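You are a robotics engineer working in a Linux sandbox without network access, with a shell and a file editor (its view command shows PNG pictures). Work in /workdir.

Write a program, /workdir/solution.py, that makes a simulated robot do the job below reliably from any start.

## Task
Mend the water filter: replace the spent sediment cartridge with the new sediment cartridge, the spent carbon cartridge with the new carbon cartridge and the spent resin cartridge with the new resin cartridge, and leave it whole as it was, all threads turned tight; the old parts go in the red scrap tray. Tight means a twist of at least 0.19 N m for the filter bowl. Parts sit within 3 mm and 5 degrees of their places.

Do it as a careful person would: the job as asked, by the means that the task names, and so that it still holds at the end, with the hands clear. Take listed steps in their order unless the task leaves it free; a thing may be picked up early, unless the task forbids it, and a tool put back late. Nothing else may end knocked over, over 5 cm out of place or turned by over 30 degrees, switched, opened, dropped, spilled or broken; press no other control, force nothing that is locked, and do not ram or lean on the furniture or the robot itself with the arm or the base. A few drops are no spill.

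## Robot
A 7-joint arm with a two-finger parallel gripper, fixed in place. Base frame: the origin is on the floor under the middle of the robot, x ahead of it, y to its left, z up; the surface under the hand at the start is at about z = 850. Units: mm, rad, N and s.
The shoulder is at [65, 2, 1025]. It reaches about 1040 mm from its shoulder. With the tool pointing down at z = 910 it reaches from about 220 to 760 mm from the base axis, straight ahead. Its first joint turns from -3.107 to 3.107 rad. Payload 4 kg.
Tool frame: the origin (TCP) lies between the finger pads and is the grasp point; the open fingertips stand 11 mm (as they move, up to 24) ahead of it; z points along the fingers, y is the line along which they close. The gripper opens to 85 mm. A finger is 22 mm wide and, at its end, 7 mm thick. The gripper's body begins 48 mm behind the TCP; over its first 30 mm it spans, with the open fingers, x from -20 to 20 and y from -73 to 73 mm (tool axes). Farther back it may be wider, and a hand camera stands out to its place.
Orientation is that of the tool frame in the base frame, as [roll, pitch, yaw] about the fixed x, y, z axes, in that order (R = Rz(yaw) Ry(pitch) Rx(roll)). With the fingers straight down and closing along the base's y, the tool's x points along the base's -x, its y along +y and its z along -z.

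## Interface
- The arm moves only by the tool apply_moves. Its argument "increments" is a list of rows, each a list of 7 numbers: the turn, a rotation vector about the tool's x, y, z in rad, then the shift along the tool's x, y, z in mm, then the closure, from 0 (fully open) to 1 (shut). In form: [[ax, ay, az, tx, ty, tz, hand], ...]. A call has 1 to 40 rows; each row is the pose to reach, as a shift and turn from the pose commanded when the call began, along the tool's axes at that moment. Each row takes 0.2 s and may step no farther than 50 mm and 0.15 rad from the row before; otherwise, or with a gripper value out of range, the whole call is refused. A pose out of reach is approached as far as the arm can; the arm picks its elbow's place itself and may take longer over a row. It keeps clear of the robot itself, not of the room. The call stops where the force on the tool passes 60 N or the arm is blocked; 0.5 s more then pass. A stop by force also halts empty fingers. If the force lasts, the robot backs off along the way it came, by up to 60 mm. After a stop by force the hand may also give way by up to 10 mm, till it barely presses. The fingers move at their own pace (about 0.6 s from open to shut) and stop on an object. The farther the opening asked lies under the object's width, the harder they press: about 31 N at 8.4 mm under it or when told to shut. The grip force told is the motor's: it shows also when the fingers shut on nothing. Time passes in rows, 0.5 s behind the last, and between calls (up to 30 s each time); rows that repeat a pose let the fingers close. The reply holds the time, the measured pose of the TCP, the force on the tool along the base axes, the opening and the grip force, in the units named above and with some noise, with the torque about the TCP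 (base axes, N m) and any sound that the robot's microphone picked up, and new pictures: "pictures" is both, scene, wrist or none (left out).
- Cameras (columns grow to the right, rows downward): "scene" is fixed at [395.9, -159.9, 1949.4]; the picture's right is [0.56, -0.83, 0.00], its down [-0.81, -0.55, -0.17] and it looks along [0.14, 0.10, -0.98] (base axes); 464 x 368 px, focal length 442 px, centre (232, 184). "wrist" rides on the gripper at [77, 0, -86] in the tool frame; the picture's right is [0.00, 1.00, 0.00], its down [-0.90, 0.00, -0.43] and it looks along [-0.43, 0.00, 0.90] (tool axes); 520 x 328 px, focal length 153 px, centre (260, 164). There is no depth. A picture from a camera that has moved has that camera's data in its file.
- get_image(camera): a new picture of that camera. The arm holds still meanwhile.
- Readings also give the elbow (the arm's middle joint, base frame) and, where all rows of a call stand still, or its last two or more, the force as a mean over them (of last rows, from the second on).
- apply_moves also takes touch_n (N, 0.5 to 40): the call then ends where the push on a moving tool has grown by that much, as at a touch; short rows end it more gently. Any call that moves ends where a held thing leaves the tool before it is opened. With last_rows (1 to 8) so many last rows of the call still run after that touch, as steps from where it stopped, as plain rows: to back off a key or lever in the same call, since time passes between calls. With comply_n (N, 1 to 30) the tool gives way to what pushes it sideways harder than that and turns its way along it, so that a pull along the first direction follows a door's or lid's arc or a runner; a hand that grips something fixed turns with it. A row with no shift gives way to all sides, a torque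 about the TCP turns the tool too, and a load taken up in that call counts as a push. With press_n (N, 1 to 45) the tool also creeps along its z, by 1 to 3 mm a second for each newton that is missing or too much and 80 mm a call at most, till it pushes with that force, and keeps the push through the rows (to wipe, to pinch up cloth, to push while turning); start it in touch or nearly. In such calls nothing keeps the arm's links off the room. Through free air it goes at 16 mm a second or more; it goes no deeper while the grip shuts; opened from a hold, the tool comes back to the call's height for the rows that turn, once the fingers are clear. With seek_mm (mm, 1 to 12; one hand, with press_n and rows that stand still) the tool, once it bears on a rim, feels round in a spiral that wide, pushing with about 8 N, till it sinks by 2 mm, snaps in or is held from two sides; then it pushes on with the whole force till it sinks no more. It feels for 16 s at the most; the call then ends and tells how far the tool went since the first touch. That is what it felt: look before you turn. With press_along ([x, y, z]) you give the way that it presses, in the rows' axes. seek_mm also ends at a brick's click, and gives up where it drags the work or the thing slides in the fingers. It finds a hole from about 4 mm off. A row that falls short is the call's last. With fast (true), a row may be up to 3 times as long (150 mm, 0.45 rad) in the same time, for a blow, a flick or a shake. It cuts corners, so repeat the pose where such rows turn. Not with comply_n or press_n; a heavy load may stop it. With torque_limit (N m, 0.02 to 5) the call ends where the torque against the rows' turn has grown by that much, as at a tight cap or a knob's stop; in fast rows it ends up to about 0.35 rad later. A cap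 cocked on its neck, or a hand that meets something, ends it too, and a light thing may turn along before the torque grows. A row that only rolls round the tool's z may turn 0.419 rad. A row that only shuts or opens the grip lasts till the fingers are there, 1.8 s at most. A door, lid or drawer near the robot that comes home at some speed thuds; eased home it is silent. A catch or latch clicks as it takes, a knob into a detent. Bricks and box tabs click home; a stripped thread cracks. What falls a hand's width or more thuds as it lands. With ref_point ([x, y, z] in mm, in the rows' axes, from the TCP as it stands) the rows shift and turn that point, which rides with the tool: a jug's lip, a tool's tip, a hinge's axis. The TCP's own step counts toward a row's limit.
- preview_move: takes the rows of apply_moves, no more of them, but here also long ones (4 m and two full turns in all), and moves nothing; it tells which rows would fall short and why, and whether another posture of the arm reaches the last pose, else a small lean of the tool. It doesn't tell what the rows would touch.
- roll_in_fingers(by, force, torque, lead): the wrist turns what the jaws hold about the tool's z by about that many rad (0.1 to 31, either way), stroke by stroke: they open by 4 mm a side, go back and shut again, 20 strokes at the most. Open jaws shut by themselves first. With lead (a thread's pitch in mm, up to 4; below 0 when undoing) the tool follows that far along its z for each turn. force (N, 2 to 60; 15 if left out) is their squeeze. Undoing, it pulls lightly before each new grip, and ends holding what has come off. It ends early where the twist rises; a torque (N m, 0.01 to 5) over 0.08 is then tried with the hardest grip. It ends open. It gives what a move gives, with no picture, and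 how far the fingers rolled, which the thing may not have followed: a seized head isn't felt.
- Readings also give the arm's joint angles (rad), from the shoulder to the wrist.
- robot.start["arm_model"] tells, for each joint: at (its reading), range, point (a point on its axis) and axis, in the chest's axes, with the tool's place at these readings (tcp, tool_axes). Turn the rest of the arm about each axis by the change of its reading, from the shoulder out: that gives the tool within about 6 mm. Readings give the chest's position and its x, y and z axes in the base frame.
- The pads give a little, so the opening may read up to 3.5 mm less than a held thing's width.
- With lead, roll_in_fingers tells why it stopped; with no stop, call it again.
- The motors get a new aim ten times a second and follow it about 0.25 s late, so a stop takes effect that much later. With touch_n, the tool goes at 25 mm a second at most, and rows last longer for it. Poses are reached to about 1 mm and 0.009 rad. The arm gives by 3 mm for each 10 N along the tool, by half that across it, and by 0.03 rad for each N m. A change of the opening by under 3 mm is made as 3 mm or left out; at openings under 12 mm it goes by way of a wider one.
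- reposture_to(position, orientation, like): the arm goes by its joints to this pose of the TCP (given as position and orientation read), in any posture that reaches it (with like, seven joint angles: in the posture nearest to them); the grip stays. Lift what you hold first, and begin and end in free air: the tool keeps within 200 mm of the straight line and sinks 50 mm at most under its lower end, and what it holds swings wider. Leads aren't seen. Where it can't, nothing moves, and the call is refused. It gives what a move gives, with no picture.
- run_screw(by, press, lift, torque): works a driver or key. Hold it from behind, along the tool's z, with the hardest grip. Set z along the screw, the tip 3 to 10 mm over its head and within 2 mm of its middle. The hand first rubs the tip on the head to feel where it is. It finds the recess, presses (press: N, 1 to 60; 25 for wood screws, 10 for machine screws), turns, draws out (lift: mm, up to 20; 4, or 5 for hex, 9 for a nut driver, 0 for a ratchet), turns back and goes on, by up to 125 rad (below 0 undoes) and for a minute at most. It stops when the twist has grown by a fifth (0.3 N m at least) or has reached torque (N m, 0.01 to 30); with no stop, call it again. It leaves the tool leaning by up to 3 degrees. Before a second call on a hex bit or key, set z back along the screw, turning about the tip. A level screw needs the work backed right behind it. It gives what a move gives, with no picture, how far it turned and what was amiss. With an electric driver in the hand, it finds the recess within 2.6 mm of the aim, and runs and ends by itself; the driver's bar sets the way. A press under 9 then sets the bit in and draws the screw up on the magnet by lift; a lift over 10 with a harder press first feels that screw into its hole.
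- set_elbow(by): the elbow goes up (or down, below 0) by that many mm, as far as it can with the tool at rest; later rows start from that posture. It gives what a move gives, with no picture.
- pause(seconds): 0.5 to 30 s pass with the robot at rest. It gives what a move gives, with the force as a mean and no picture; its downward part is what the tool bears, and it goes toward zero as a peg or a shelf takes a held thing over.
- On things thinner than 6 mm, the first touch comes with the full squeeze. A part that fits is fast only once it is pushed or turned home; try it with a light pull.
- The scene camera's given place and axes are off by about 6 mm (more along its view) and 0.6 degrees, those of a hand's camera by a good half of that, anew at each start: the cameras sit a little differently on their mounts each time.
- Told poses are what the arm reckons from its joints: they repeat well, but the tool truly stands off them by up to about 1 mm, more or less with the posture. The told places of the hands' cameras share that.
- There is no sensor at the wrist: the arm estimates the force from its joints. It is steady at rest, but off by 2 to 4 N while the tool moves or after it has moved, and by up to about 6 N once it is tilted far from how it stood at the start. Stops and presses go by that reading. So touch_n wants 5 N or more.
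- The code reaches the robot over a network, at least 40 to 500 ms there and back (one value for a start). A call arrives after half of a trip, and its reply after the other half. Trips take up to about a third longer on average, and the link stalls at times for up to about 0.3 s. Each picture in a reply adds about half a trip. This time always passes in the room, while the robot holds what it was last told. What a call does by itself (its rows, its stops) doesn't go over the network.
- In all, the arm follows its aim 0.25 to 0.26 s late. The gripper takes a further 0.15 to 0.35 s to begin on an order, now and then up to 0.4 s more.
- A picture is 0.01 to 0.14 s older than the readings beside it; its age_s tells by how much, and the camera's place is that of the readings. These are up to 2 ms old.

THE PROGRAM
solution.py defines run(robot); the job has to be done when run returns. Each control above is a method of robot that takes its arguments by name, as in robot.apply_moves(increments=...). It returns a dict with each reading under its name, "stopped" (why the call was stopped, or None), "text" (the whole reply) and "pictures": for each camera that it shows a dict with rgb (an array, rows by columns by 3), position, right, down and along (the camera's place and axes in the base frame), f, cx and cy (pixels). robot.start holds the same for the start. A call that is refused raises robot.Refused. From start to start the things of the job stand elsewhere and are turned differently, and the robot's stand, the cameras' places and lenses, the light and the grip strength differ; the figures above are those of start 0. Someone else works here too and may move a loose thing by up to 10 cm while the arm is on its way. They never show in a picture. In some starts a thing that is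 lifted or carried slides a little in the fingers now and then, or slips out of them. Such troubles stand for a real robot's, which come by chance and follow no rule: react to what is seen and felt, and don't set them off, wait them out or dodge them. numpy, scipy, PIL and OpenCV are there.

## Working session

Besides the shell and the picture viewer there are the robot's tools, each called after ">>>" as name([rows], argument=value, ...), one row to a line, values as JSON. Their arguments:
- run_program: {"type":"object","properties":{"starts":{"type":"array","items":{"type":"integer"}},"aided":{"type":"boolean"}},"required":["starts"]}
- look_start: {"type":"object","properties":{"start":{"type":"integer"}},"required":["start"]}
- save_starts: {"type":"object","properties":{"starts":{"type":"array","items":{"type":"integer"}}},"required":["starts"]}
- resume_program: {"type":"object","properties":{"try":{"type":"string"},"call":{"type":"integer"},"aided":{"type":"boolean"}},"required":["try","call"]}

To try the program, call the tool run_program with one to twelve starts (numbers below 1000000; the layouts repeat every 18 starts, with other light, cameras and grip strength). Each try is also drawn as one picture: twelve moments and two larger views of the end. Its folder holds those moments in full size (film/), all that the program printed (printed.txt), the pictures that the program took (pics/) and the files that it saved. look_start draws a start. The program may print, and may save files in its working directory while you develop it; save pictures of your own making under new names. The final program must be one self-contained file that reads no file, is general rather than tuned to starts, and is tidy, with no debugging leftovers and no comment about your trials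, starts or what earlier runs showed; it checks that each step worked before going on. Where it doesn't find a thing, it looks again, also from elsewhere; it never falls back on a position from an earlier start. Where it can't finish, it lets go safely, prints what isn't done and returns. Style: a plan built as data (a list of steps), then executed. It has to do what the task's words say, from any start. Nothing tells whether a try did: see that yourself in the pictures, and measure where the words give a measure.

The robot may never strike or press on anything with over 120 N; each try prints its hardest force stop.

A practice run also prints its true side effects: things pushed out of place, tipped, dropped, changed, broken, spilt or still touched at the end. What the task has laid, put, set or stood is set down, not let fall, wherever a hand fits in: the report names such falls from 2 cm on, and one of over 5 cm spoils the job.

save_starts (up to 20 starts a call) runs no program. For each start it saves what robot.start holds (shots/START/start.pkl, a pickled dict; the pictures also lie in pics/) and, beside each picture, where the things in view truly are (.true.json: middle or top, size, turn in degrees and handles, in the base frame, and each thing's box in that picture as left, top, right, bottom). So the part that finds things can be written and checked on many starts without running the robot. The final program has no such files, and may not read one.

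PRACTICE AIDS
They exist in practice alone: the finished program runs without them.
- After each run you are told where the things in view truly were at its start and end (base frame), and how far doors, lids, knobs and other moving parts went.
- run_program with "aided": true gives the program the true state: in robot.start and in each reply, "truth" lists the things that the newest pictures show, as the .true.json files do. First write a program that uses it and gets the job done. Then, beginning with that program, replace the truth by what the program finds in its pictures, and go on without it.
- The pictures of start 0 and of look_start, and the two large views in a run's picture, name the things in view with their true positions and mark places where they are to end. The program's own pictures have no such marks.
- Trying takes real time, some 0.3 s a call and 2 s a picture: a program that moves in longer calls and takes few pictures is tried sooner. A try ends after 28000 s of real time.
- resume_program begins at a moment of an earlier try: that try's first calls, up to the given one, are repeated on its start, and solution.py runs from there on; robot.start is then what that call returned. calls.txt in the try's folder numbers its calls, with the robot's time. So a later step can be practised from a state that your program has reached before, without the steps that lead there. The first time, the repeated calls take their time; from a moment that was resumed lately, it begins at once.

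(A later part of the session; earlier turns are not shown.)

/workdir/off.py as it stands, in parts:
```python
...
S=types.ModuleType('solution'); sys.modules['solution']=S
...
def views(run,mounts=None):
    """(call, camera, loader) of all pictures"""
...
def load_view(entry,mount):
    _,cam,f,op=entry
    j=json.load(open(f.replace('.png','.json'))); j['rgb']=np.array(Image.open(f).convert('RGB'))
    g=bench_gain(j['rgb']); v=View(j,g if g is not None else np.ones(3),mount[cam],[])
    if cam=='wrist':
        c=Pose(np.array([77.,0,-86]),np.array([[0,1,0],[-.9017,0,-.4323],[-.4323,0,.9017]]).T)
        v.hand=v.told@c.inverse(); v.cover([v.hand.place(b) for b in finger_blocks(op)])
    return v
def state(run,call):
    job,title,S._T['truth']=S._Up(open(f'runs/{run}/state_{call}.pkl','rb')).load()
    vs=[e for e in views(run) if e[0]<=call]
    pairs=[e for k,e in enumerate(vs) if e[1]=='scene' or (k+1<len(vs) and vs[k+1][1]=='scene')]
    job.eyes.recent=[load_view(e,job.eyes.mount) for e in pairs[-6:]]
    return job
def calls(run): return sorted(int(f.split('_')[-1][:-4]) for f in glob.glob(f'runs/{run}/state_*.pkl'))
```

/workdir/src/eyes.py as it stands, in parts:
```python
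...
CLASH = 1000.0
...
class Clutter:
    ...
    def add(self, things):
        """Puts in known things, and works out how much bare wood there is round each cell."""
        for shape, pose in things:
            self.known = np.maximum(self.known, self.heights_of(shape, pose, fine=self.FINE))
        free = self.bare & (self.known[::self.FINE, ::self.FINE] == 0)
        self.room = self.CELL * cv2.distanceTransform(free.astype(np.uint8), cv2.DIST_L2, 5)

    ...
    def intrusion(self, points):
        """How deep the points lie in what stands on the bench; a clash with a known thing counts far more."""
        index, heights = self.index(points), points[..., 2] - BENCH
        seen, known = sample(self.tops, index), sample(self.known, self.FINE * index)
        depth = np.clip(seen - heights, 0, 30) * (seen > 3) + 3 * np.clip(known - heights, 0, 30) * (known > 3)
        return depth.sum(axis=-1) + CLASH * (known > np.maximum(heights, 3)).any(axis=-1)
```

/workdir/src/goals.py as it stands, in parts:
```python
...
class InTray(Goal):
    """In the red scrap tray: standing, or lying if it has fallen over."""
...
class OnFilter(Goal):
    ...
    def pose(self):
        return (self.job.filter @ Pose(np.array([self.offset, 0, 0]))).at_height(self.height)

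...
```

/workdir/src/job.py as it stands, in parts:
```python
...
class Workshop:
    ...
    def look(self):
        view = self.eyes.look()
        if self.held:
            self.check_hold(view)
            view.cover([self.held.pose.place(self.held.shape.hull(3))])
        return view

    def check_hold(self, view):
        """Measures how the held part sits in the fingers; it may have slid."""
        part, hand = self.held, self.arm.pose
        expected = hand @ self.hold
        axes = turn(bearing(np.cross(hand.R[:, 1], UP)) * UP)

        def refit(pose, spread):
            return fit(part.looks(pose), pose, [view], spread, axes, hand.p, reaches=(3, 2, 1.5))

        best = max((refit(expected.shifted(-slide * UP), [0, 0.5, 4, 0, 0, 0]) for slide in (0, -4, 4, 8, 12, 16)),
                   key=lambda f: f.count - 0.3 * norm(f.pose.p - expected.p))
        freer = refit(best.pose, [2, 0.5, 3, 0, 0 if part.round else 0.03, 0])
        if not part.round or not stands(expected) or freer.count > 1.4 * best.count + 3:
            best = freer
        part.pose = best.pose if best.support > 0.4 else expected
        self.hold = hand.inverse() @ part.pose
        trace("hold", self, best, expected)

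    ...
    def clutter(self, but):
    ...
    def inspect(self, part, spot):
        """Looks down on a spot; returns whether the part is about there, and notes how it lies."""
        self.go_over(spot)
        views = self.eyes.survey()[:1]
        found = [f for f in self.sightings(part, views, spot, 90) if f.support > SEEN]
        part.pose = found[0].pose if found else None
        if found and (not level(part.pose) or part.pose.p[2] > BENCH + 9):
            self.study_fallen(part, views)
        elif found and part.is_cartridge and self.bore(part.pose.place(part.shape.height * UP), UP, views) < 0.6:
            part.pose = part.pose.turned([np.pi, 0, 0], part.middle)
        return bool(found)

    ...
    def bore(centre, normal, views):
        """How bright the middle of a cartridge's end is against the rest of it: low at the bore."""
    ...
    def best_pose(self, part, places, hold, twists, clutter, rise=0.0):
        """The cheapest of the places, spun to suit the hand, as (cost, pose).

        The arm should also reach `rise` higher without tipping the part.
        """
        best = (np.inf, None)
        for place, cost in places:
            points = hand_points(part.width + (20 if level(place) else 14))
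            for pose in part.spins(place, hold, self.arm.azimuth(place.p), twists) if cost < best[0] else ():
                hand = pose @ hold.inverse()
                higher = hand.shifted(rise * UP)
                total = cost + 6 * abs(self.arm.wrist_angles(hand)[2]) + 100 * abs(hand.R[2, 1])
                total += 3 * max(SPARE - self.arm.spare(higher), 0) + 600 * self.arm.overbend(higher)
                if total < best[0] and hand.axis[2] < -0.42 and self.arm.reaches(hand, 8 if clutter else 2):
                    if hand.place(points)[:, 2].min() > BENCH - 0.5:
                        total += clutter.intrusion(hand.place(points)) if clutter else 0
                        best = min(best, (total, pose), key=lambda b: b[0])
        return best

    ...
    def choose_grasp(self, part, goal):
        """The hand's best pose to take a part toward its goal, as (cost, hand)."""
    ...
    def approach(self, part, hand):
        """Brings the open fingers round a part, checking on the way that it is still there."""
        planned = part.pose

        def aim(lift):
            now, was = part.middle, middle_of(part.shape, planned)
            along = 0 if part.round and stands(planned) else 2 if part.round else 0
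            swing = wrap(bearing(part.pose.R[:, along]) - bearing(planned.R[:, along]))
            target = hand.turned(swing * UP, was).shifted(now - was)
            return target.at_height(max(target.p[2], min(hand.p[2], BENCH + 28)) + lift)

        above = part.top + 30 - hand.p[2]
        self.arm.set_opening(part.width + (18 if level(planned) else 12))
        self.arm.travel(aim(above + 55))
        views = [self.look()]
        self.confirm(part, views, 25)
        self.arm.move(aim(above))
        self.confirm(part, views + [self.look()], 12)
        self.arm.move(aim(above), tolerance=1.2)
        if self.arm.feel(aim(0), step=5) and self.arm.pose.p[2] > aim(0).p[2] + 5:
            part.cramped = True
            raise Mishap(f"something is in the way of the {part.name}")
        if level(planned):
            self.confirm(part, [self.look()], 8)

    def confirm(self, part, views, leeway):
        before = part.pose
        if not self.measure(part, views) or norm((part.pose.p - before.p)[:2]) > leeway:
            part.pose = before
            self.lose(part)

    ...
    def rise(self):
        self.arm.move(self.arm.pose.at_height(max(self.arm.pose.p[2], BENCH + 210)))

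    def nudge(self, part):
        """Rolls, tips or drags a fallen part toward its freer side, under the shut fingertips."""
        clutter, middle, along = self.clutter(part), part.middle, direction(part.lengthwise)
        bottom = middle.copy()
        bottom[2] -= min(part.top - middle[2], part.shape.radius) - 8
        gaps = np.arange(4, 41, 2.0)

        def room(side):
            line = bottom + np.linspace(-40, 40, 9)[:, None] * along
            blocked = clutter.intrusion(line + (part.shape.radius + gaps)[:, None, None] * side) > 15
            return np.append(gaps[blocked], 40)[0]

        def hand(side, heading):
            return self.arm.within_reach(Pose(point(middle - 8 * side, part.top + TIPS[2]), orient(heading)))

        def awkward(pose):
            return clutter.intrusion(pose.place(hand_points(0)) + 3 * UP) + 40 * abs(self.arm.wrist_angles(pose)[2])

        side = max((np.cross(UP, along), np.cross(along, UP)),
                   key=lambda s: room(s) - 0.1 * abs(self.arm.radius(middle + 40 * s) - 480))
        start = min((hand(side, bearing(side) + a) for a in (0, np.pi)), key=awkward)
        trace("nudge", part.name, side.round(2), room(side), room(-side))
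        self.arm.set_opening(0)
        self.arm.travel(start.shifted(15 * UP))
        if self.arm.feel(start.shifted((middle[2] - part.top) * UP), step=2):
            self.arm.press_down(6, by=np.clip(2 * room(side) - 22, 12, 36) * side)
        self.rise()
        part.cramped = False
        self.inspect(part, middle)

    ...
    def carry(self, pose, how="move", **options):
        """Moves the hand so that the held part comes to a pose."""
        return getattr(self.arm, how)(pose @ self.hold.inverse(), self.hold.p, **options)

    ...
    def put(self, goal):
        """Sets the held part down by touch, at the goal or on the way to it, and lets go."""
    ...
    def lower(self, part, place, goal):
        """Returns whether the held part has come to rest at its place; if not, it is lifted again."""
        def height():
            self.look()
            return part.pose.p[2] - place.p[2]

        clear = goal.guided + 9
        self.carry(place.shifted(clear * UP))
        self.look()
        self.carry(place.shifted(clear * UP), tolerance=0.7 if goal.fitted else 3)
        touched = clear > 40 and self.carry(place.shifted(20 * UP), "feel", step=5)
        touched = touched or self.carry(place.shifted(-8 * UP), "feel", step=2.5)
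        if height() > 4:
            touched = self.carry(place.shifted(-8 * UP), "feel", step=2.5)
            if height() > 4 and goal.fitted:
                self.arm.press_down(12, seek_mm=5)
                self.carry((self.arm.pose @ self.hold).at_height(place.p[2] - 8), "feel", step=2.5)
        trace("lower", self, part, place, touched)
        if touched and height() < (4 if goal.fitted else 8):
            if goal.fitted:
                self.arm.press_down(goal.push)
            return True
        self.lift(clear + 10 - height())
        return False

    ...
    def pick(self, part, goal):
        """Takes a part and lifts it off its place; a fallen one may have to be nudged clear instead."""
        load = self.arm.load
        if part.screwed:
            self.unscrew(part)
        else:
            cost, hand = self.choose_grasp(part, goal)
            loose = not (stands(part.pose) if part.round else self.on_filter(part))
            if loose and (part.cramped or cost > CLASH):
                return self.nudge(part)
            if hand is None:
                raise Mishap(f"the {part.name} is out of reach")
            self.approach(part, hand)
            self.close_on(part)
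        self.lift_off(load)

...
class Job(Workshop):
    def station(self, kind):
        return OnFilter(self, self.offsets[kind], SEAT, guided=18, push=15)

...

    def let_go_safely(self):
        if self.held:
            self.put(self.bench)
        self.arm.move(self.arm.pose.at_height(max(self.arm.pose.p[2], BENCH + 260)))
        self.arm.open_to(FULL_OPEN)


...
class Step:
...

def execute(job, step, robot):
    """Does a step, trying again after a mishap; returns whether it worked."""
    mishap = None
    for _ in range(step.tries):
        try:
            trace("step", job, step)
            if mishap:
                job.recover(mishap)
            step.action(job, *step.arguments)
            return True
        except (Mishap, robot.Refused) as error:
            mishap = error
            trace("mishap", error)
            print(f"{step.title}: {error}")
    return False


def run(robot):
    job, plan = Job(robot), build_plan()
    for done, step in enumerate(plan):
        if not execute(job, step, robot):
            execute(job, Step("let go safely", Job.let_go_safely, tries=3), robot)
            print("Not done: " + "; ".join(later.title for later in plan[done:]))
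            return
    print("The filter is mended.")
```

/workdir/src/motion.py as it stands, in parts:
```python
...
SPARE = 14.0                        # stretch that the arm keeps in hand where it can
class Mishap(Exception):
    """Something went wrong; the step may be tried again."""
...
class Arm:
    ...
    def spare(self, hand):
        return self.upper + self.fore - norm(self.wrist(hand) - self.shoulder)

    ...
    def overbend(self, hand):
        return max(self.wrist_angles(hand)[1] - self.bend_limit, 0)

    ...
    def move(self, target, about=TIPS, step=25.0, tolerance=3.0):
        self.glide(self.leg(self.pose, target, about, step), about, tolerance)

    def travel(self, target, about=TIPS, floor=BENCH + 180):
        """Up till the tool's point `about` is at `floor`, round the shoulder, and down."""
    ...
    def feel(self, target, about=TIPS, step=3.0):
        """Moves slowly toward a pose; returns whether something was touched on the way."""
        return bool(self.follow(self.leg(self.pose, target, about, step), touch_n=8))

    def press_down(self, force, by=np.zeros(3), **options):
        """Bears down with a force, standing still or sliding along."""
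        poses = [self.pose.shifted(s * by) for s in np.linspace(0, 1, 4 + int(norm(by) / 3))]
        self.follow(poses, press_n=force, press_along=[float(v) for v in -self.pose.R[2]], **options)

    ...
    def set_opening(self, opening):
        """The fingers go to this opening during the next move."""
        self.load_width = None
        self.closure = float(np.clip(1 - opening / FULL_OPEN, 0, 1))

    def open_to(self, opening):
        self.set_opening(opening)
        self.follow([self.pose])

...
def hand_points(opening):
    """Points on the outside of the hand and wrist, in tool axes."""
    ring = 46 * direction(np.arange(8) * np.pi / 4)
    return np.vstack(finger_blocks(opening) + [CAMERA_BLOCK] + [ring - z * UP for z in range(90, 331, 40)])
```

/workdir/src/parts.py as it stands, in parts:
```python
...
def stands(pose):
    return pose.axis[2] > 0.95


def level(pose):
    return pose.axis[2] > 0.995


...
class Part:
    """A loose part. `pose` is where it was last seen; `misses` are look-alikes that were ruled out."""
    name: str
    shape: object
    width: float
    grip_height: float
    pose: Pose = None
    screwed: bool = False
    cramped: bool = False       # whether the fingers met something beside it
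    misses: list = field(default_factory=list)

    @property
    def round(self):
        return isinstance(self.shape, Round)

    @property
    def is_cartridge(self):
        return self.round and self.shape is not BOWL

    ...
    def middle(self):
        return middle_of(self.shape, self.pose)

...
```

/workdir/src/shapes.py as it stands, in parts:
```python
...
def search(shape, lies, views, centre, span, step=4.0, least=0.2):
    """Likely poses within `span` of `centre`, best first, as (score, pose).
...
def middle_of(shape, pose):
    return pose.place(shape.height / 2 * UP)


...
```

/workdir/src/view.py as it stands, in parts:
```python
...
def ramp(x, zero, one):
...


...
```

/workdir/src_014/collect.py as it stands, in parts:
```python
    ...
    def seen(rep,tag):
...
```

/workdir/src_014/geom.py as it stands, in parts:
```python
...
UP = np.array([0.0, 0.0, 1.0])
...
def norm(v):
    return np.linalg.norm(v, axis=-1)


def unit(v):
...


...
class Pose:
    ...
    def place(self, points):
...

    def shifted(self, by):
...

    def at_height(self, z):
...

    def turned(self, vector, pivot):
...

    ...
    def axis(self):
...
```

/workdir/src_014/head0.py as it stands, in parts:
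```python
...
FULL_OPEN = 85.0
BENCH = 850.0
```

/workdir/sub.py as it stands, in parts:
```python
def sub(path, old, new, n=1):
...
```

```bash
cd /workdir && cat after.sh lg.sh dsum.py; ls runs | tail -20; grep -n "lower\|hold \|grasp\|place \|mishap" runs/016_start5/log.txt | sed -n 1,200p | cut -c1-210 | tail -60
```

```text
#!/bin/bash
# after.sh RUN "text" N [nth]: compact log from a line on
n=$(grep -n "$2" runs/$1/log.txt | sed -n "${4:-1}p" | cut -d: -f1)
sed -n "$n,\$p" runs/$1/log.txt | grep -v " view #" | head -$3 | sed -E 's/stopped in row ([0-9]+): the force on the tool changed.*/TOUCH \1/; s/ arm / /; s/z\[-?0.0[01] -?0.0[01] -1.00\] //; s/ +$//; s/ cartridge//; s/ M-?[0-9.]+//; s/\.0,/,/g' | { if [ -z "$Q" ]; then sed -E 's/ q\[[^]]*\]//'; else cat; fi; } | cut -c1-${W:-190}
#!/bin/bash
# lg.sh RUN "step text" N [nth]: compact log from a step on
n=$(grep -n "step.*$2" runs/$1/log.txt | sed -n "${4:-1}p" | cut -d: -f1)
sed -n "$n,\$p" runs/$1/log.txt | grep -v " view " | head -$3 | sed -E 's/ q\[([^ ]* ){2}([^ ]*) ([^ ]* ){3}([^]]*)\]/ q3=\2 q7=\4/; s/stopped in row ([0-9]+): the force on the tool changed.*/TOUCH \1/; s/ arm / /; s/z\[-?0.00 -?0.00 -1.00\] //; s/ +$//; s/ cartridge//' | cut -c1-165
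"""dsum.py NNN [starts]: the story of each drop"""
import sys,glob,re
for run in sorted(glob.glob(f'runs/{sys.argv[1]}*'),key=lambda r:int(r.split('start')[1])):
    if len(sys.argv)>2 and run.split('start')[1] not in sys.argv[2:]: continue
    out=[]; on=False; step=None
    for l in open(run+'/log.txt'):
        w=l.split()
        if len(w)<2: continue
        t='%d'%float(w[0])
        if w[1]=='step':
            s=l[18:].split('@')[0]
            if s!=step: on=False
            step=s
        if w[1]=='mishap':
            if 'DROP' in l or 'slipped' in l: on=True; out.append(f'\n  {t} DROP {step[:22]}:')
            else: out.append(f'{t} !{" ".join(w[2:])[:34]}!' if on else f'\n  {t} !{" ".join(w[2:])[:50]}!')
        if 'MOVED' in l and 'tray' not in l: out.append('MV('+' '.join(w[3:]).split('[')[0].split()[-1][:6]+' '+w[-1]+' ['+l.split('[')[2].split(']')[0]+'])')
        if not on: continue
        if w[1]=='nudge': out.append(f'{t} nudge{w[-2]}/{w[-1]}')
        if w[1]=='grasp': out.append(f'{t} g'+re.search(r' (\d+|inf) ',l[7:]).group(1))
        if w[1]=='place': out.append(w[-1] if 'None' not in l else 'noplace')
        if w[1]=='bore': out.append('bore%.2f/%.2f'%(float(w[2]),float(w[3])))
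        if 'heard' in l and 'thud' in l: out.append(f'{t} thud')
        if 'blocked' in l or '60 N' in l: out.append(f'{t} BLOCK')
    print(run[5:],*out)
014_start6
014_start7
014_start8
014_start9
015_start1
015_start12
015_start13
015_start17
015_start3
015_start5
015_start8
015_start9
016_start1
016_start12
016_start13
016_start17
016_start3
016_start5
016_start8
016_start9
230: 268.6 lower sediment bowl [-1.1 -0.5 -8.0] False
232: 268.6 hold sediment bowl 0.44 68 chg [0.6 0.7 -3.0] hold [-32.1 1.1 15.9] ax[1.000 0.000 0.000]  ERR[0.5 0.1 -14.0] tilt91
234: 270.5 mishap there is no way to put the sediment bowl down
239: 275.1 hold sediment bowl 0.40 63 chg [0.0 0.0 0.0] hold [-32.1 1.1 15.9] ax[1.000 -0.000 0.000]  ERR[0.5 0.3 -14.2] tilt90
240: 275.1 place sediment bowl [545.8 -11.9 877.0] ax[-0.848 0.530 0.000] LaidOnBench
244: 278.2 hold sediment bowl 0.43 69 chg [-0.1 -0.2 -1.0] hold [-32.1 0.9 16.9] ax[1.000 -0.000 0.000]  ERR[1.1 0.7 -14.7] tilt91
248: 282.5 hold sediment bowl 0.44 70 chg [-0.1 0.0 0.4] hold [-32.1 0.9 16.5] ax[1.000 -0.000 0.000]  ERR[0.6 0.7 -14.5] tilt91
249: 282.5 lower sediment bowl [-0.5 -0.3 -7.5] False
251: 282.5 hold sediment bowl 0.42 66 chg [0.0 -0.0 0.3] hold [-32.1 0.9 16.1] ax[1.000 -0.000 0.000]  ERR[0.6 0.7 -14.1] tilt91
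257: 295.5 hold sediment bowl 0.40 58 chg [0.0 0.0 0.0] hold [-32.1 0.9 16.1] ax[1.000 -0.000 0.000]  ERR[1.6 0.2 -14.3] tilt91
258: 295.5 place sediment bowl [541.9 2.0 877.0] ax[-0.458 -0.889 0.000] LaidOnBench
262: 298.6 hold sediment bowl 0.44 61 chg [0.4 -0.0 6.4] hold [-32.2 -0.5 9.9] ax[1.000 -0.000 0.000]  ERR[2.1 -0.1 -7.5] tilt91
266: 302.9 hold sediment bowl 0.37 56 chg [0.0 0.0 0.0] hold [-32.2 -0.5 9.9] ax[1.000 -0.000 0.000]  ERR[1.6 -0.1 -7.6] tilt91
267: 302.9 lower sediment bowl [0.4 -0.1 -7.7] False
269: 302.9 hold sediment bowl 0.38 57 chg [0.0 0.0 0.0] hold [-32.2 -0.5 9.9] ax[1.000 -0.000 0.000]  ERR[1.6 -0.1 -7.6] tilt91
275: 315.1 hold sediment bowl 0.40 60 chg [0.0 0.0 0.0] hold [-32.2 -0.5 9.9] ax[1.000 -0.000 0.000]  ERR[-0.6 -0.9 -8.1] tilt91
276: 315.1 place sediment bowl [436.3 5.3 877.0] ax[-0.501 0.865 0.000] LaidOnBench
280: 318.2 hold sediment bowl 0.36 56 chg [0.0 0.0 0.0] hold [-32.2 -0.5 9.9] ax[1.000 -0.000 0.000]  ERR[0.1 -1.1 -7.8] tilt91
284: 322.4 hold sediment bowl 0.39 61 chg [0.0 0.0 0.0] hold [-32.2 -0.5 9.9] ax[1.000 0.000 0.000]  ERR[-0.0 -1.2 -8.2] tilt91
285: 322.4 lower sediment bowl [-0.0 -0.1 -8.3] False
287: 322.4 hold sediment bowl 0.38 59 chg [0.0 0.0 0.0] hold [-32.2 -0.5 9.9] ax[1.000 0.000 0.000]  ERR[-0.0 -0.2 -8.2] tilt91
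291: 327.1 hold sediment bowl 0.37 60 chg [0.0 0.0 0.0] hold [-32.2 -0.5 9.9] ax[1.000 0.000 0.000]  ERR[0.3 -0.6 -8.6] tilt91
292: 327.1 place sediment bowl [430.4 5.4 877.0] ax[-0.503 0.864 0.000] LaidOnBench
296: 330.2 hold sediment bowl 0.44 64 chg [0.3 0.6 -2.6] hold [-31.8 0.2 12.5] ax[1.000 0.000 0.000]  ERR[-0.1 -0.4 -10.3] tilt91
300: 334.4 hold sediment bowl 0.40 58 chg [-0.0 -0.5 0.3] hold [-32.3 -0.1 12.2] ax[1.000 0.000 0.000]  ERR[0.4 -0.3 -10.2] tilt91
301: 334.4 lower sediment bowl [-0.7 -1.3 -7.2] False
303: 334.4 hold sediment bowl 0.40 63 chg [-0.9 -0.2 -3.5] hold [-32.0 -1.0 15.8] ax[1.000 0.000 0.000]  ERR[-0.5 -0.5 -13.8] tilt91
305: 336.3 mishap there is no way to put the sediment bowl down
310: 340.3 hold sediment bowl 0.37 61 chg [0.0 0.0 0.0] hold [-32.0 -1.0 15.8] ax[1.000 0.000 0.000]  ERR[-0.9 -0.6 -14.0] tilt91
311: 340.3 place sediment bowl [430.4 5.4 877.0] ax[-0.503 0.864 0.000] LaidOnBench
315: 343.4 hold sediment bowl 0.44 62 chg [0.3 0.2 5.9] hold [-32.0 -0.6 9.9] ax[1.000 0.000 0.000]  ERR[-0.8 -0.3 -8.5] tilt91
319: 347.4 hold sediment bowl 0.37 57 chg [0.0 0.0 0.0] hold [-32.0 -0.6 9.9] ax[1.000 0.000 0.000]  ERR[-0.9 -0.4 -8.3] tilt91
320: 347.4 lower sediment bowl [0.0 -0.4 -8.3] False
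322: 347.4 hold sediment bowl 0.36 56 chg [0.0 0.0 0.0] hold [-32.0 -0.6 9.9] ax[1.000 0.000 0.000]  ERR[0.1 -0.4 -8.3] tilt91
326: 352.1 hold sediment bowl 0.37 59 chg [0.0 0.0 0.0] hold [-32.0 -0.6 9.9] ax[1.000 0.000 0.000]  ERR[0.1 -0.9 -7.6] tilt91
327: 352.1 place sediment bowl [430.4 5.4 877.0] ax[-0.503 0.864 0.000] LaidOnBench
331: 355.2 hold sediment bowl 0.42 60 chg [0.4 0.5 -2.3] hold [-31.8 -0.0 12.2] ax[1.000 0.000 0.000]  ERR[0.0 -0.6 -10.5] tilt91
335: 359.5 hold sediment bowl 0.40 62 chg [-0.4 -0.5 -3.4] hold [-32.0 -0.7 15.6] ax[1.000 0.000 0.000]  ERR[-0.2 -0.5 -13.8] tilt91
336: 359.5 lower sediment bowl [-0.4 -0.6 -11.7] False
338: 359.5 hold sediment bowl 0.41 63 chg [-0.1 -0.0 -0.1] hold [-32.0 -0.8 15.7] ax[1.000 0.000 0.000]  ERR[-0.3 -0.6 -13.9] tilt91
342: 364.2 hold sediment bowl 0.36 59 chg [0.0 0.0 0.0] hold [-32.0 -0.8 15.7] ax[1.000 0.000 0.000]  ERR[-1.1 -1.2 -13.9] tilt91
343: 364.2 place sediment bowl [430.4 5.4 877.0] ax[-0.503 0.864 0.000] LaidOnBench
347: 367.3 hold sediment bowl 0.44 62 chg [0.2 -0.0 5.6] hold [-32.1 -0.6 10.1] ax[1.000 0.000 0.000]  ERR[-0.5 -0.5 -8.0] tilt91
351: 371.6 hold sediment bowl 0.42 64 chg [-0.1 -0.2 -5.6] hold [-32.3 -0.8 15.7] ax[1.000 0.000 0.000]  ERR[-0.4 -0.9 -14.5] tilt91
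352: 371.6 lower sediment bowl [-0.5 0.1 -13.6] False
354: 371.6 hold sediment bowl 0.38 59 chg [0.0 0.0 0.0] hold [-32.3 -0.8 15.7] ax[1.000 0.000 0.000]  ERR[-0.4 -0.9 -14.5] tilt91
358: 376.3 hold sediment bowl 0.37 61 chg [0.0 0.0 0.0] hold [-32.3 -0.8 15.7] ax[1.000 -0.000 0.000]  ERR[0.2 -0.5 -14.4] tilt91
359: 376.3 place sediment bowl [436.3 5.3 877.0] ax[-0.501 0.865 0.000] LaidOnBench
363: 379.3 hold sediment bowl 0.38 54 chg [0.0 0.0 0.0] hold [-32.3 -0.8 15.7] ax[1.000 -0.000 0.000]  ERR[-0.5 -0.8 -14.1] tilt91
367: 383.6 hold sediment bowl 0.36 55 chg [0.0 0.0 0.0] hold [-32.3 -0.8 15.7] ax[1.000 -0.000 0.000]  ERR[-0.2 -1.2 -13.6] tilt91
368: 383.6 lower sediment bowl [-0.1 -0.1 -7.7] False
370: 383.6 hold sediment bowl 0.35 54 chg [0.0 0.0 0.0] hold [-32.3 -0.8 15.7] ax[1.000 -0.000 0.000]  ERR[-0.2 -1.2 -13.6] tilt91
372: 385.5 mishap there is no way to put the sediment bowl down
375: 387.4 mishap there is no way to put the sediment bowl down
378: 388.9 mishap there is no way to put the sediment bowl down
381: 390.3 mishap there is no way to put the sediment bowl down
384: 391.8 mishap there is no way to put the sediment bowl down
386: 391.8 mishap there is no way to put the sediment bowl down
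389: 393.7 mishap there is no way to put the sediment bowl down
392: 395.1 mishap there is no way to put the sediment bowl down
```

```bash
cd /workdir && cat off.py | head -60; cat sub.py; cat build.py; grep -n "grasp\|mishap\|MOVED" runs/016_start8/log.txt | cut -c1-200 | tail -22; grep -n "grasp\|mishap\|MOVED" runs/016_start13/log.txt | cut -c1-200 | tail -12
```

```text
"""offline access to a dev run: job state + views"""
import os,sys,glob,json,re,time,types,io,numpy as np
from PIL import Image
S=types.ModuleType('solution'); sys.modules['solution']=S
os.makedirs('/tmp/off',exist_ok=True); src=open('/workdir/solution.py').read(); os.chdir('/tmp/off'); exec(compile(src,'solution.py','exec'),S.__dict__); os.chdir('/workdir')
S._LOG=sys.stdout; S._T['robot']=None
globals().update({k:v for k,v in S.__dict__.items() if not k.startswith('__')})
def views(run,mounts=None):
    """(call, camera, loader) of all pictures"""
    files=sorted(glob.glob(f'runs/{run}/pics/*.png'))[2:]; op=85; out=[]
    for l in open(f'runs/{run}/log.txt'):
        w=l.split()
        if len(w)<3: continue
        if w[1]=='arm': op=float(re.search(r' o([\d.]+) ',l).group(1))
        if w[1]=='view' and w[2][0]=='#': out.append((int(w[2][1:]),w[3],files[int(w[5])-1],op))
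    return out
def load_view(entry,mount):
    _,cam,f,op=entry
    j=json.load(open(f.replace('.png','.json'))); j['rgb']=np.array(Image.open(f).convert('RGB'))
    g=bench_gain(j['rgb']); v=View(j,g if g is not None else np.ones(3),mount[cam],[])
    if cam=='wrist':
        c=Pose(np.array([77.,0,-86]),np.array([[0,1,0],[-.9017,0,-.4323],[-.4323,0,.9017]]).T)
        v.hand=v.told@c.inverse(); v.cover([v.hand.place(b) for b in finger_blocks(op)])
    return v
def state(run,call):
    job,title,S._T['truth']=S._Up(open(f'runs/{run}/state_{call}.pkl','rb')).load()
    vs=[e for e in views(run) if e[0]<=call]
    pairs=[e for k,e in enumerate(vs) if e[1]=='scene' or (k+1<len(vs) and vs[k+1][1]=='scene')]
    job.eyes.recent=[load_view(e,job.eyes.mount) for e in pairs[-6:]]
    return job
def calls(run): return sorted(int(f.split('_')[-1][:-4]) for f in glob.glob(f'runs/{run}/state_*.pkl'))
def sub(path, old, new, n=1):
    path='/workdir/src/'+path+'.py'
    s=open(path).read()
    assert s.count(old)>=1, (path, old)
    assert n is None or s.count(old)==n, (path, old, s.count(old))
    open(path,'w').write(s.replace(old,new))
"""build.py | build.py final | build.py [resume RUN CALL] [extra pieces]"""
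import sys,re,base64
args=sys.argv[1:]
names=['head0','geom','view','shapes','motion','eyes','parts','goals','job']
src='\n\n\n'.join(open(f'src/{n}.py').read().strip('\n') for n in names)+'\n'
if 'final' in args:
    src=re.sub(r'^ *trace\(.*\)\n','',src,flags=re.M).replace('import pickle\n','')
else:
    src+='\n\n'+open('src/trace.py').read()
    if args[:1]==['resume']:
        blob=base64.b64encode(open(f'runs/{args[1]}/state_{args[2]}.pkl','rb').read())
        src+=f'''
def _run(robot):
    import base64
    _T['robot']=robot; _N[0]={args[2]}+1
    job,title,_T['truth']=_Up(_io.BytesIO(base64.b64decode({blob!r}))).load()
    job.arm.note(robot.pause(seconds=0.5))
    job.eyes.survey()
    plan=build_plan(); k=[s.title for s in plan].index(title)
    for step in plan[k:k+_STEPS]:
        if not execute(job,step,robot): print('FAILED',step.title); break
_STEPS={args[3] if len(args)>3 and args[3].isdigit() else 99}
'''
        args=[a for a in args[3:] if not a.isdigit()]
    for extra in args: src+='\n\n'+open(f'src/{extra}.py').read()
open('solution.py','w').write(src); compile(src,'solution.py','exec'); print(len(src.split('\n')),'lines')
28:  30.2 grasp steady bar 51 [566.2 -96.8 1013.0] ax[0.000 0.000 -1.000] [0.00 1.35 -1.67]
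45:  48.3 mishap TEST DROP ('bar', False)
68:  83.5 grasp steady bar 157 [618.0 -232.3 895.9] ax[0.234 -0.087 -0.968] [0.02 0.78 0.57]
79:  99.4 view MOVED red scrap tray [605 -365 865] [1 -5 0] 0
191: 244.9 grasp spent sediment cartridge 28 [589.6 -18.1 970.0] ax[0.000 0.000 -1.000] [0.00 1.26 0.00]
231: 277.9 grasp new sediment cartridge 5 [548.2 317.6 937.5] ax[0.000 0.000 -1.000] [0.00 1.28 0.80]
248: 293.9 mishap TEST DROP ('new', True)
272: 321.4 grasp new sediment cartridge 406 [630.1 411.6 877.9] ax[-0.020 0.149 -0.989] [0.14 1.38 -0.33]
280: 334.6 mishap the arm was stopped in row 2: the arm was blocked (hand on something outside); the commanded pose is now the measured one
297: 348.3 grasp new sediment cartridge 402 [629.5 411.6 877.9] ax[-0.026 0.147 -0.989] [0.14 1.39 -0.32]
305: 361.7 mishap the arm was stopped in row 2: the arm was blocked (hand on something outside); the commanded pose is now the measured one
322: 375.4 grasp new sediment cartridge 397 [629.4 411.4 877.9] ax[-0.025 0.147 -0.989] [0.14 1.39 -0.33]
330: 389.1 mishap the arm was stopped in row 2: the arm was blocked (hand on something outside); the commanded pose is now the measured one
347: 402.6 grasp new sediment cartridge 402 [629.3 411.5 877.9] ax[-0.026 0.147 -0.989] [0.14 1.39 -0.33]
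355: 416.0 mishap the arm was stopped in row 2: the arm was blocked (hand on something outside); the commanded pose is now the measured one
372: 429.7 grasp new sediment cartridge 398 [629.6 411.4 877.9] ax[-0.020 0.149 -0.989] [0.14 1.38 -0.32]
380: 443.1 mishap the arm was stopped in row 2: the arm was blocked (hand on something outside); the commanded pose is now the measured one
397: 456.8 grasp new sediment cartridge 403 [629.5 411.4 877.9] ax[-0.027 0.147 -0.989] [0.14 1.40 -0.32]
405: 470.6 mishap the arm was stopped in row 2: the arm was blocked (hand on something outside); the commanded pose is now the measured one
422: 484.4 grasp new sediment cartridge 402 [629.3 411.4 877.9] ax[-0.009 0.151 -0.988] [0.14 1.35 -0.33]
430: 497.8 mishap the arm was stopped in row 2: the arm was blocked (hand on something outside); the commanded pose is now the measured one
303: 407.3 mishap TEST DROP ('new', True)
327: 435.3 grasp new sediment cartridge 348 [479.8 200.4 878.0] ax[0.112 -0.002 -0.994] [-0.08 0.74 -0.55]
374: 494.8 grasp new sediment cartridge 202 [627.6 -29.0 878.0] ax[0.141 -0.513 -0.847] [-0.67 1.02 -1.94]
412: 544.5 grasp new sediment cartridge 0 [655.6 107.2 935.9] ax[0.000 0.000 -1.000] [0.00 1.33 -0.00]
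451: 583.8 grasp sediment bowl 0 [401.6 166.8 940.6] ax[0.000 0.000 -1.000] [0.00 0.97 -0.00]
468: 603.3 mishap TEST DROP ('bowl', True)
492: 633.9 grasp sediment bowl 200 [363.5 -21.1 878.0] ax[-0.002 0.562 -0.827] [0.59 1.01 2.58]
502: 649.6 view MOVED empty shampoo bottle [385 -140 907] [0 -18 0] 0
529: 676.6 grasp sediment bowl 0 [402.3 166.6 944.6] ax[0.000 0.000 -1.000] [0.00 0.98 -0.00]
588: 813.8 grasp steady bar 13 [432.6 -360.1 875.2] ax[0.000 -0.000 -1.000] [0.00 0.98 -0.75]
605: 835.5 mishap TEST DROP ('bar', True)
623: 865.7 grasp steady bar 16 [378.4 -352.9 874.9] ax[-0.012 0.002 -1.000] [-0.01 0.92 -1.04]
```

```bash
cd /workdir && python3 build.py && cat > t13.py <<'E'
from off import *
import re
for run in ['016_start8','016_start13','016_start1','016_start3','016_start9','016_start12','016_start17','016_start5']:
    cs=calls(run); last=0; seen=set()
    lines=open(f'runs/{run}/log.txt').read().split('\n')
    for i,l in enumerate(lines):
        w=l.split()
        if len(w)>2 and w[1] in('arm','view') and w[2][0]=='#': last=int(w[2][1:])
        if len(w)>2 and w[1]=='grasp':
            m=re.search(r'grasp (.*) (\d+|inf) \[([^]]*)\] ax\[([^]]*)\] \[([^]]*)\]',l)
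            if not m or float(m.group(2))<100: continue
            key=(m.group(1),round(float(m.group(3).split()[0])/10))
            if key in seen: continue
            seen.add(key)
            c=max(x for x in cs if x<=last); job=state(run,c)
            vs=[e for e in views(run) if e[0]<=last]
            pairs=[e for k,e in enumerate(vs) if e[1]=='scene' or (k+1<len(vs) and vs[k+1][1]=='scene')]
            job.eyes.recent=[load_view(e,job.eyes.mount) for e in pairs[-6:]]
            part=[p for p in job.parts if p.name==m.group(1)][0]
            ms=[x for x in lines[:i] if ' measure '+part.name in x][-1]
            mm=re.search(r'\[([^]]*)\] (?:ax\[([^]]*)\]|h(\S+))',ms)
            p=np.array(mm.group(1).split(),float)
            if mm.group(2) is None or not part.round: print(run,w[0],part.name,m.group(2),'(skip)'); continue
            ax=unit(np.array(mm.group(2).split(),float)); x=unit(np.cross([0,1,.3],ax)); pose=Pose(p,np.column_stack([x,np.cross(ax,x),ax]))
            b=[x for x in lines[:i] if ' bore ' in x]
            if part.is_cartridge and b and float(b[-1].split()[3])<float(b[-1].split()[2]): pose=pose.turned(np.pi*pose.R[:,0],middle_of(part.shape,pose))
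            part.pose=pose; job.held=None
            S.trace=lambda *a:None
            goal=job.station('sediment') if 'new' in part.name else S.InTray(job) if 'spent' in part.name else job.bench
            cost,hand=job.choose_grasp(part,goal)
            cl=job.clutter(part); 
            print(run,w[0],part.name,m.group(2),'now %.0f'%cost,'intr %.0f'%cl.intrusion(hand.place(hand_points(part.width+14))) if hand else None, hand and hand.p.round(), hand and hand.axis.round(2))
E
python3 t13.py 2>&1 | tail -40
```

```text
1924 lines
016_start8 83.5 steady bar 157 (skip)
016_start8 321.4 new sediment cartridge 406 now 406 intr 25 [630. 412. 878.] [-0.02  0.15 -0.99]
016_start13 241.4 sediment bowl 328 now 335 intr 0 [417. 108. 878.] [-0.01  0.03 -1.  ]
016_start13 435.3 new sediment cartridge 348 now 348 intr 0 [480. 200. 878.] [ 0.11 -0.   -0.99]
016_start13 494.8 new sediment cartridge 202 now 238 intr 0 [628. -29. 878.] [ 0.2  -0.73 -0.65]
016_start13 633.9 sediment bowl 200 now 69 intr 7 [363. -21. 878.] [-0.    0.56 -0.83]
016_start1 334.5 spent sediment cartridge 150 now 149 intr 57 [522.  19. 883.] [-0.14 -0.04 -0.99]
016_start1 436.7 sediment bowl 237 now 87 intr 3 [ 521. -208.  889.] [ 0.05  0.52 -0.85]
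016_start3 400.0 resin bowl 191 now 41 intr 0 [ 432. -289.  878.] [ 0.33  0.59 -0.74]
Traceback (most recent call last):
  File "/workdir/t13.py", line 20, in <module>
    ms=[x for x in lines[:i] if ' measure '+part.name in x][-1]
       ~~~~~~~~~~~~~~~~~~~~~~~~~~~~~~~~~~~~~~~~~~~~~~~~~~~~^^^^
IndexError: list index out of range
```

```bash
cd /workdir && cat > e1.py <<'E'
from sub import sub
sub('job','''        part.pose = best.pose if best.support > 0.4 else expected
''','''        part.pose = best.pose if best.support > (0.4 if stands(expected) else 0.6) else expected
''')
sub('job','''        clear = goal.guided + 9
        self.carry(place.shifted(clear * UP))''','''        clear, below = goal.guided + 9, place.shifted((-8 if goal.fitted else -20) * UP)
        self.carry(place.shifted(clear * UP))''')
sub('job','''        touched = touched or self.carry(place.shifted(-8 * UP), "feel", step=2.5)
        if height() > 4:
            touched = self.carry(place.shifted(-8 * UP), "feel", step=2.5)
''','''        touched = touched or self.carry(below, "feel", step=2.5)
        if height() > 4:
            touched = self.carry(below, "feel", step=2.5)
''')
sub('job','''        above = part.top + 30 - hand.p[2]
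        self.arm.set_opening(part.width + (18 if level(planned) else 12))
        self.arm.travel(aim(above + 55))
        views = [self.look()]
        self.confirm(part, views, 25)
        self.arm.move(aim(above))
        self.confirm(part, views + [self.look()], 12)
        self.arm.move(aim(above), tolerance=1.2)
        if self.arm.feel(aim(0), step=5) and self.arm.pose.p[2] > aim(0).p[2] + 5:
            part.cramped = True
            raise Mishap(f"something is in the way of the {part.name}")
        if level(planned):
''','''        def sink(lift):
            if self.arm.feel(aim(lift), step=5) and self.arm.pose.p[2] > aim(lift).p[2] + 5:
                part.bumps.append(hand)
                raise Mishap(f"something is in the way of the {part.name}")

        above = part.top + 30 - hand.p[2]
        self.arm.set_opening(part.width + (18 if level(planned) else 12))
        self.arm.travel(aim(max(above + 55, BENCH + 175 - hand.p[2])))
        if hand.p[2] + above + 55 < BENCH + 170:
            sink(above + 55)
        views = [self.look()]
        self.confirm(part, views, 25)
        sink(above)
        self.confirm(part, views + [self.look()], 12)
        self.arm.move(aim(above), tolerance=1.2)
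        sink(0)
        if level(planned):
''')
sub('job','''        self.arm.travel(start.shifted(15 * UP))
        if self.arm.feel(start.shifted((middle[2] - part.top) * UP), step=2):
            self.arm.press_down(6, by=np.clip(2 * room(side) - 22, 12, 36) * side)
        self.rise()
        part.cramped = False
''','''        self.arm.travel(start.at_height(BENCH + 190))
        bumped = self.arm.feel(start.shifted(12 * UP), step=5)
        if not bumped and self.arm.feel(start.shifted((middle[2] - part.top) * UP), step=2):
            self.arm.press_down(6, by=np.clip(2 * room(side) - 22, 12, 36) * side)
        self.rise()
        part.bumps = []
''')
sub('job','''            if loose and (part.cramped or cost > CLASH):''','''            if loose and (part.bumps or cost > CLASH):''')
sub('job','''        self.arm.set_opening(0)
        self.arm.load_width = part.width
''','''        part.bumps = []
        self.arm.set_opening(0)
        self.arm.load_width = part.width
''')
sub('job','''                total += 3 * max(SPARE - self.arm.spare(higher), 0) + 600 * self.arm.overbend(higher)
''','''                total += 3 * max(SPARE - self.arm.spare(higher), 0) + 600 * self.arm.overbend(higher)
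                total += sum(200 * ramp(abs(hand.R[:, 1] @ bump.R[:, 1]), 0.7, 1) for bump in part.bumps
                             if norm(hand.p - bump.p) < 20)
''')
sub('parts','''    """A loose part. `pose` is where it was last seen; `misses` are look-alikes that were ruled out."""
    name: str
    shape: object
    width: float
    grip_height: float
    pose: Pose = None
    screwed: bool = False
    cramped: bool = False       # whether the fingers met something beside it
    misses: list = field(default_factory=list)
''','''    """A loose part."""
    name: str
    shape: object
    width: float
    grip_height: float
    pose: Pose = None                               # where it was last seen
    screwed: bool = False
    bumps: list = field(default_factory=list)       # grasps on the way to which the hand met something
    misses: list = field(default_factory=list)      # places of look-alikes that were ruled out
''')
sub('job','''    def let_go_safely(self):
        if self.held:
            self.put(self.bench)
        self.arm.move(self.arm.pose.at_height(max(self.arm.pose.p[2], BENCH + 260)))
        self.arm.open_to(FULL_OPEN)
''','''    def put_down(self):
        if self.held:
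            self.put(self.bench)

    def let_go(self):
        """Lowers what is still held till it rests on something, opens and rises."""
        if self.held:
            self.arm.feel(self.arm.pose.at_height(BENCH + 25), step=4)
            width, self.held = self.held.width, None
            self.arm.open_to(width + 14)
        self.arm.move(self.arm.pose.at_height(max(self.arm.pose.p[2], BENCH + 260)))
        self.arm.open_to(FULL_OPEN)
''')
sub('job','''def execute(job, step, robot):''','''GIVING_UP = [Step("put down what is held", Job.put_down, tries=2), Step("let go", Job.let_go, tries=3)]


def execute(job, step, robot):''')
sub('job','''            execute(job, Step("let go safely", Job.let_go_safely, tries=3), robot)
''','''            for last in GIVING_UP:
                execute(job, last, robot)
''')
sub('job','''self.bore(part.pose.place(part.shape.height * UP), UP, views) < 0.6:''','''self.bore(part.pose.place(part.shape.height * UP), UP, views) < 0.6:''')
E
python3 e1.py && grep -n "cramped" src/*.py; python3 build.py && cat t_common.py t10.py | head -70
```

```text
1944 lines
import data,numpy as np,dev,cv2,time
from sheet import sheet
globals().update(dev.load('head0','geom','view','shapes','motion','eyes','parts'))
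def mkview(e,mount=np.zeros(6)):
    g=bench_gain(e['pic']['rgb'])
    hand=Pose(e['p'],e['R'])
    return View(e['pic'],g if g is not None else np.ones(3),mount if e['cam']=='wrist' else np.zeros(6),[hand.place(b) for b in finger_blocks(e['opening'])] if e['cam']=='wrist' else [])
def tr(e,name): 
    r=[t for t in e['truth'] if t['name']==name]
    return r[0] if r else None
def draw(shape,pose,view,Z=4,half=None,reach=1.5):
    im=cv2.resize(np.clip(view.rgb*(0.5+0.5*view.clear[...,None]),0,255).astype(np.uint8),None,fx=Z,fy=Z,interpolation=cv2.INTER_CUBIC)
    allp=[]
    for c,p,t,i in shape.outline(pose.inverse().place(view.camera.p)):
        for u in view.project(pose.place(p)):
            allp.append(u); cv2.circle(im,tuple(int(round(x)) for x in (u+0.5)*Z-0.5),1,(255,255,255),-1)
    m,_=border_marks(shape,pose,view,reach)
    for u in m[:,3:5]: cv2.circle(im,tuple(int(round(x)) for x in (u+0.5)*Z-0.5),1,(255,0,255),-1)
    if half:
        allp=np.array(allp); c=((allp.min(0)+allp.max(0))/2*Z).astype(int); h=np.array(half)*Z
        c=np.clip(c,h,np.array(im.shape[1::-1])-h)
        im=im[c[1]-h[1]:c[1]+h[1],c[0]-h[0]:c[0]+h[0]]
    return im
import json,pickle,glob
from PIL import Image
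def filev(f,op=85,mount=np.zeros(6)):
    j=json.load(open(f.replace('.png','.json'))); j['rgb']=np.array(Image.open(f).convert('RGB'))
    g=bench_gain(j['rgb']); v=View(j,g,mount,[])
    if 'wrist' in f:
        cam=Pose(np.array([77.,0,-86]),np.array([[0,1,0],[-.9017,0,-.4323],[-.4323,0,.9017]]).T)
        v.hand=v.told@cam.inverse(); v.cover([v.hand.place(b) for b in finger_blocks(op)])
    return v
import re
def vec(s): return np.array([float(x) for x in s.split()])
def logged(run,kinds=('measure',)):
    """yields dict(kind,name,view file,opening,mount,pose p,err,line) for lines of a run's log"""
    files=sorted(glob.glob(f'{run}/pics/*.png'))[2:]
    mount=np.zeros(6); op=85; f=None; step=''
    for l in open(f'{run}/log.txt'):
        w=l.split()
        if w[1]=='step': step=l[18:].strip()
        if w[1]=='arm': op=float(re.search(r' o([\d.]+) ',l).group(1))
        if w[1]=='view' and w[3]=='wrist': f=files[int(w[5])-1]
        if w[1]=='calibrate': mount=vec(re.search(r'MOUNT \[(.*?)\]',l).group(1))
        if w[1] in kinds:
            e=re.search(r'ERR\[(.*?)\] tilt(\d+)',l); p=re.search(r'\[(.*?)\]',l)
            yield dict(kind=w[1],name=re.match(r'[a-z ]*',l[l.index(w[1])+len(w[1])+1:]).group(0).strip(),f=f,op=op,mount=mount,p=vec(p.group(1)) if p else None,err=vec(e.group(1)) if e else None,tilt=int(e.group(2)) if e else None,line=l,step=step,t=float(w[0]))
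from t_common import *
import sys
def mount_of(run):
    for l in open(f'runs/{run}/log.txt'):
        if 'MOUNT' in l: return vec(re.search(r'MOUNT \[(.*?)\]',l).group(1))
def pics(run): return sorted(glob.glob(f'runs/{run}/pics/*.png'))[2:]
def crop(v,p,half=45,Z=4):
    u=v.project(np.array(p,float)).astype(int)
    im=cv2.copyMakeBorder(np.clip(v.rgb,0,255).astype(np.uint8),200,200,200,200,cv2.BORDER_CONSTANT)
    u=np.clip(u,-100,600)+200
    return cv2.resize(im[u[1]-half:u[1]+half,u[0]-half:u[0]+half],None,fx=Z,fy=Z,interpolation=cv2.INTER_CUBIC)
if __name__=='__main__':
    ims=[]
    for run,p,idx in (('014_start2',(317,-195,877),(110,118,128,130,132)),('014_start7',(513,-93,890),(106,108,110,112,114))):
        for k in idx:
            v=filev(pics(run)[k-1],85,mount_of(run)); ims.append(crop(v,p,40,4))
    sheet(ims,'v/a.png',5)
```

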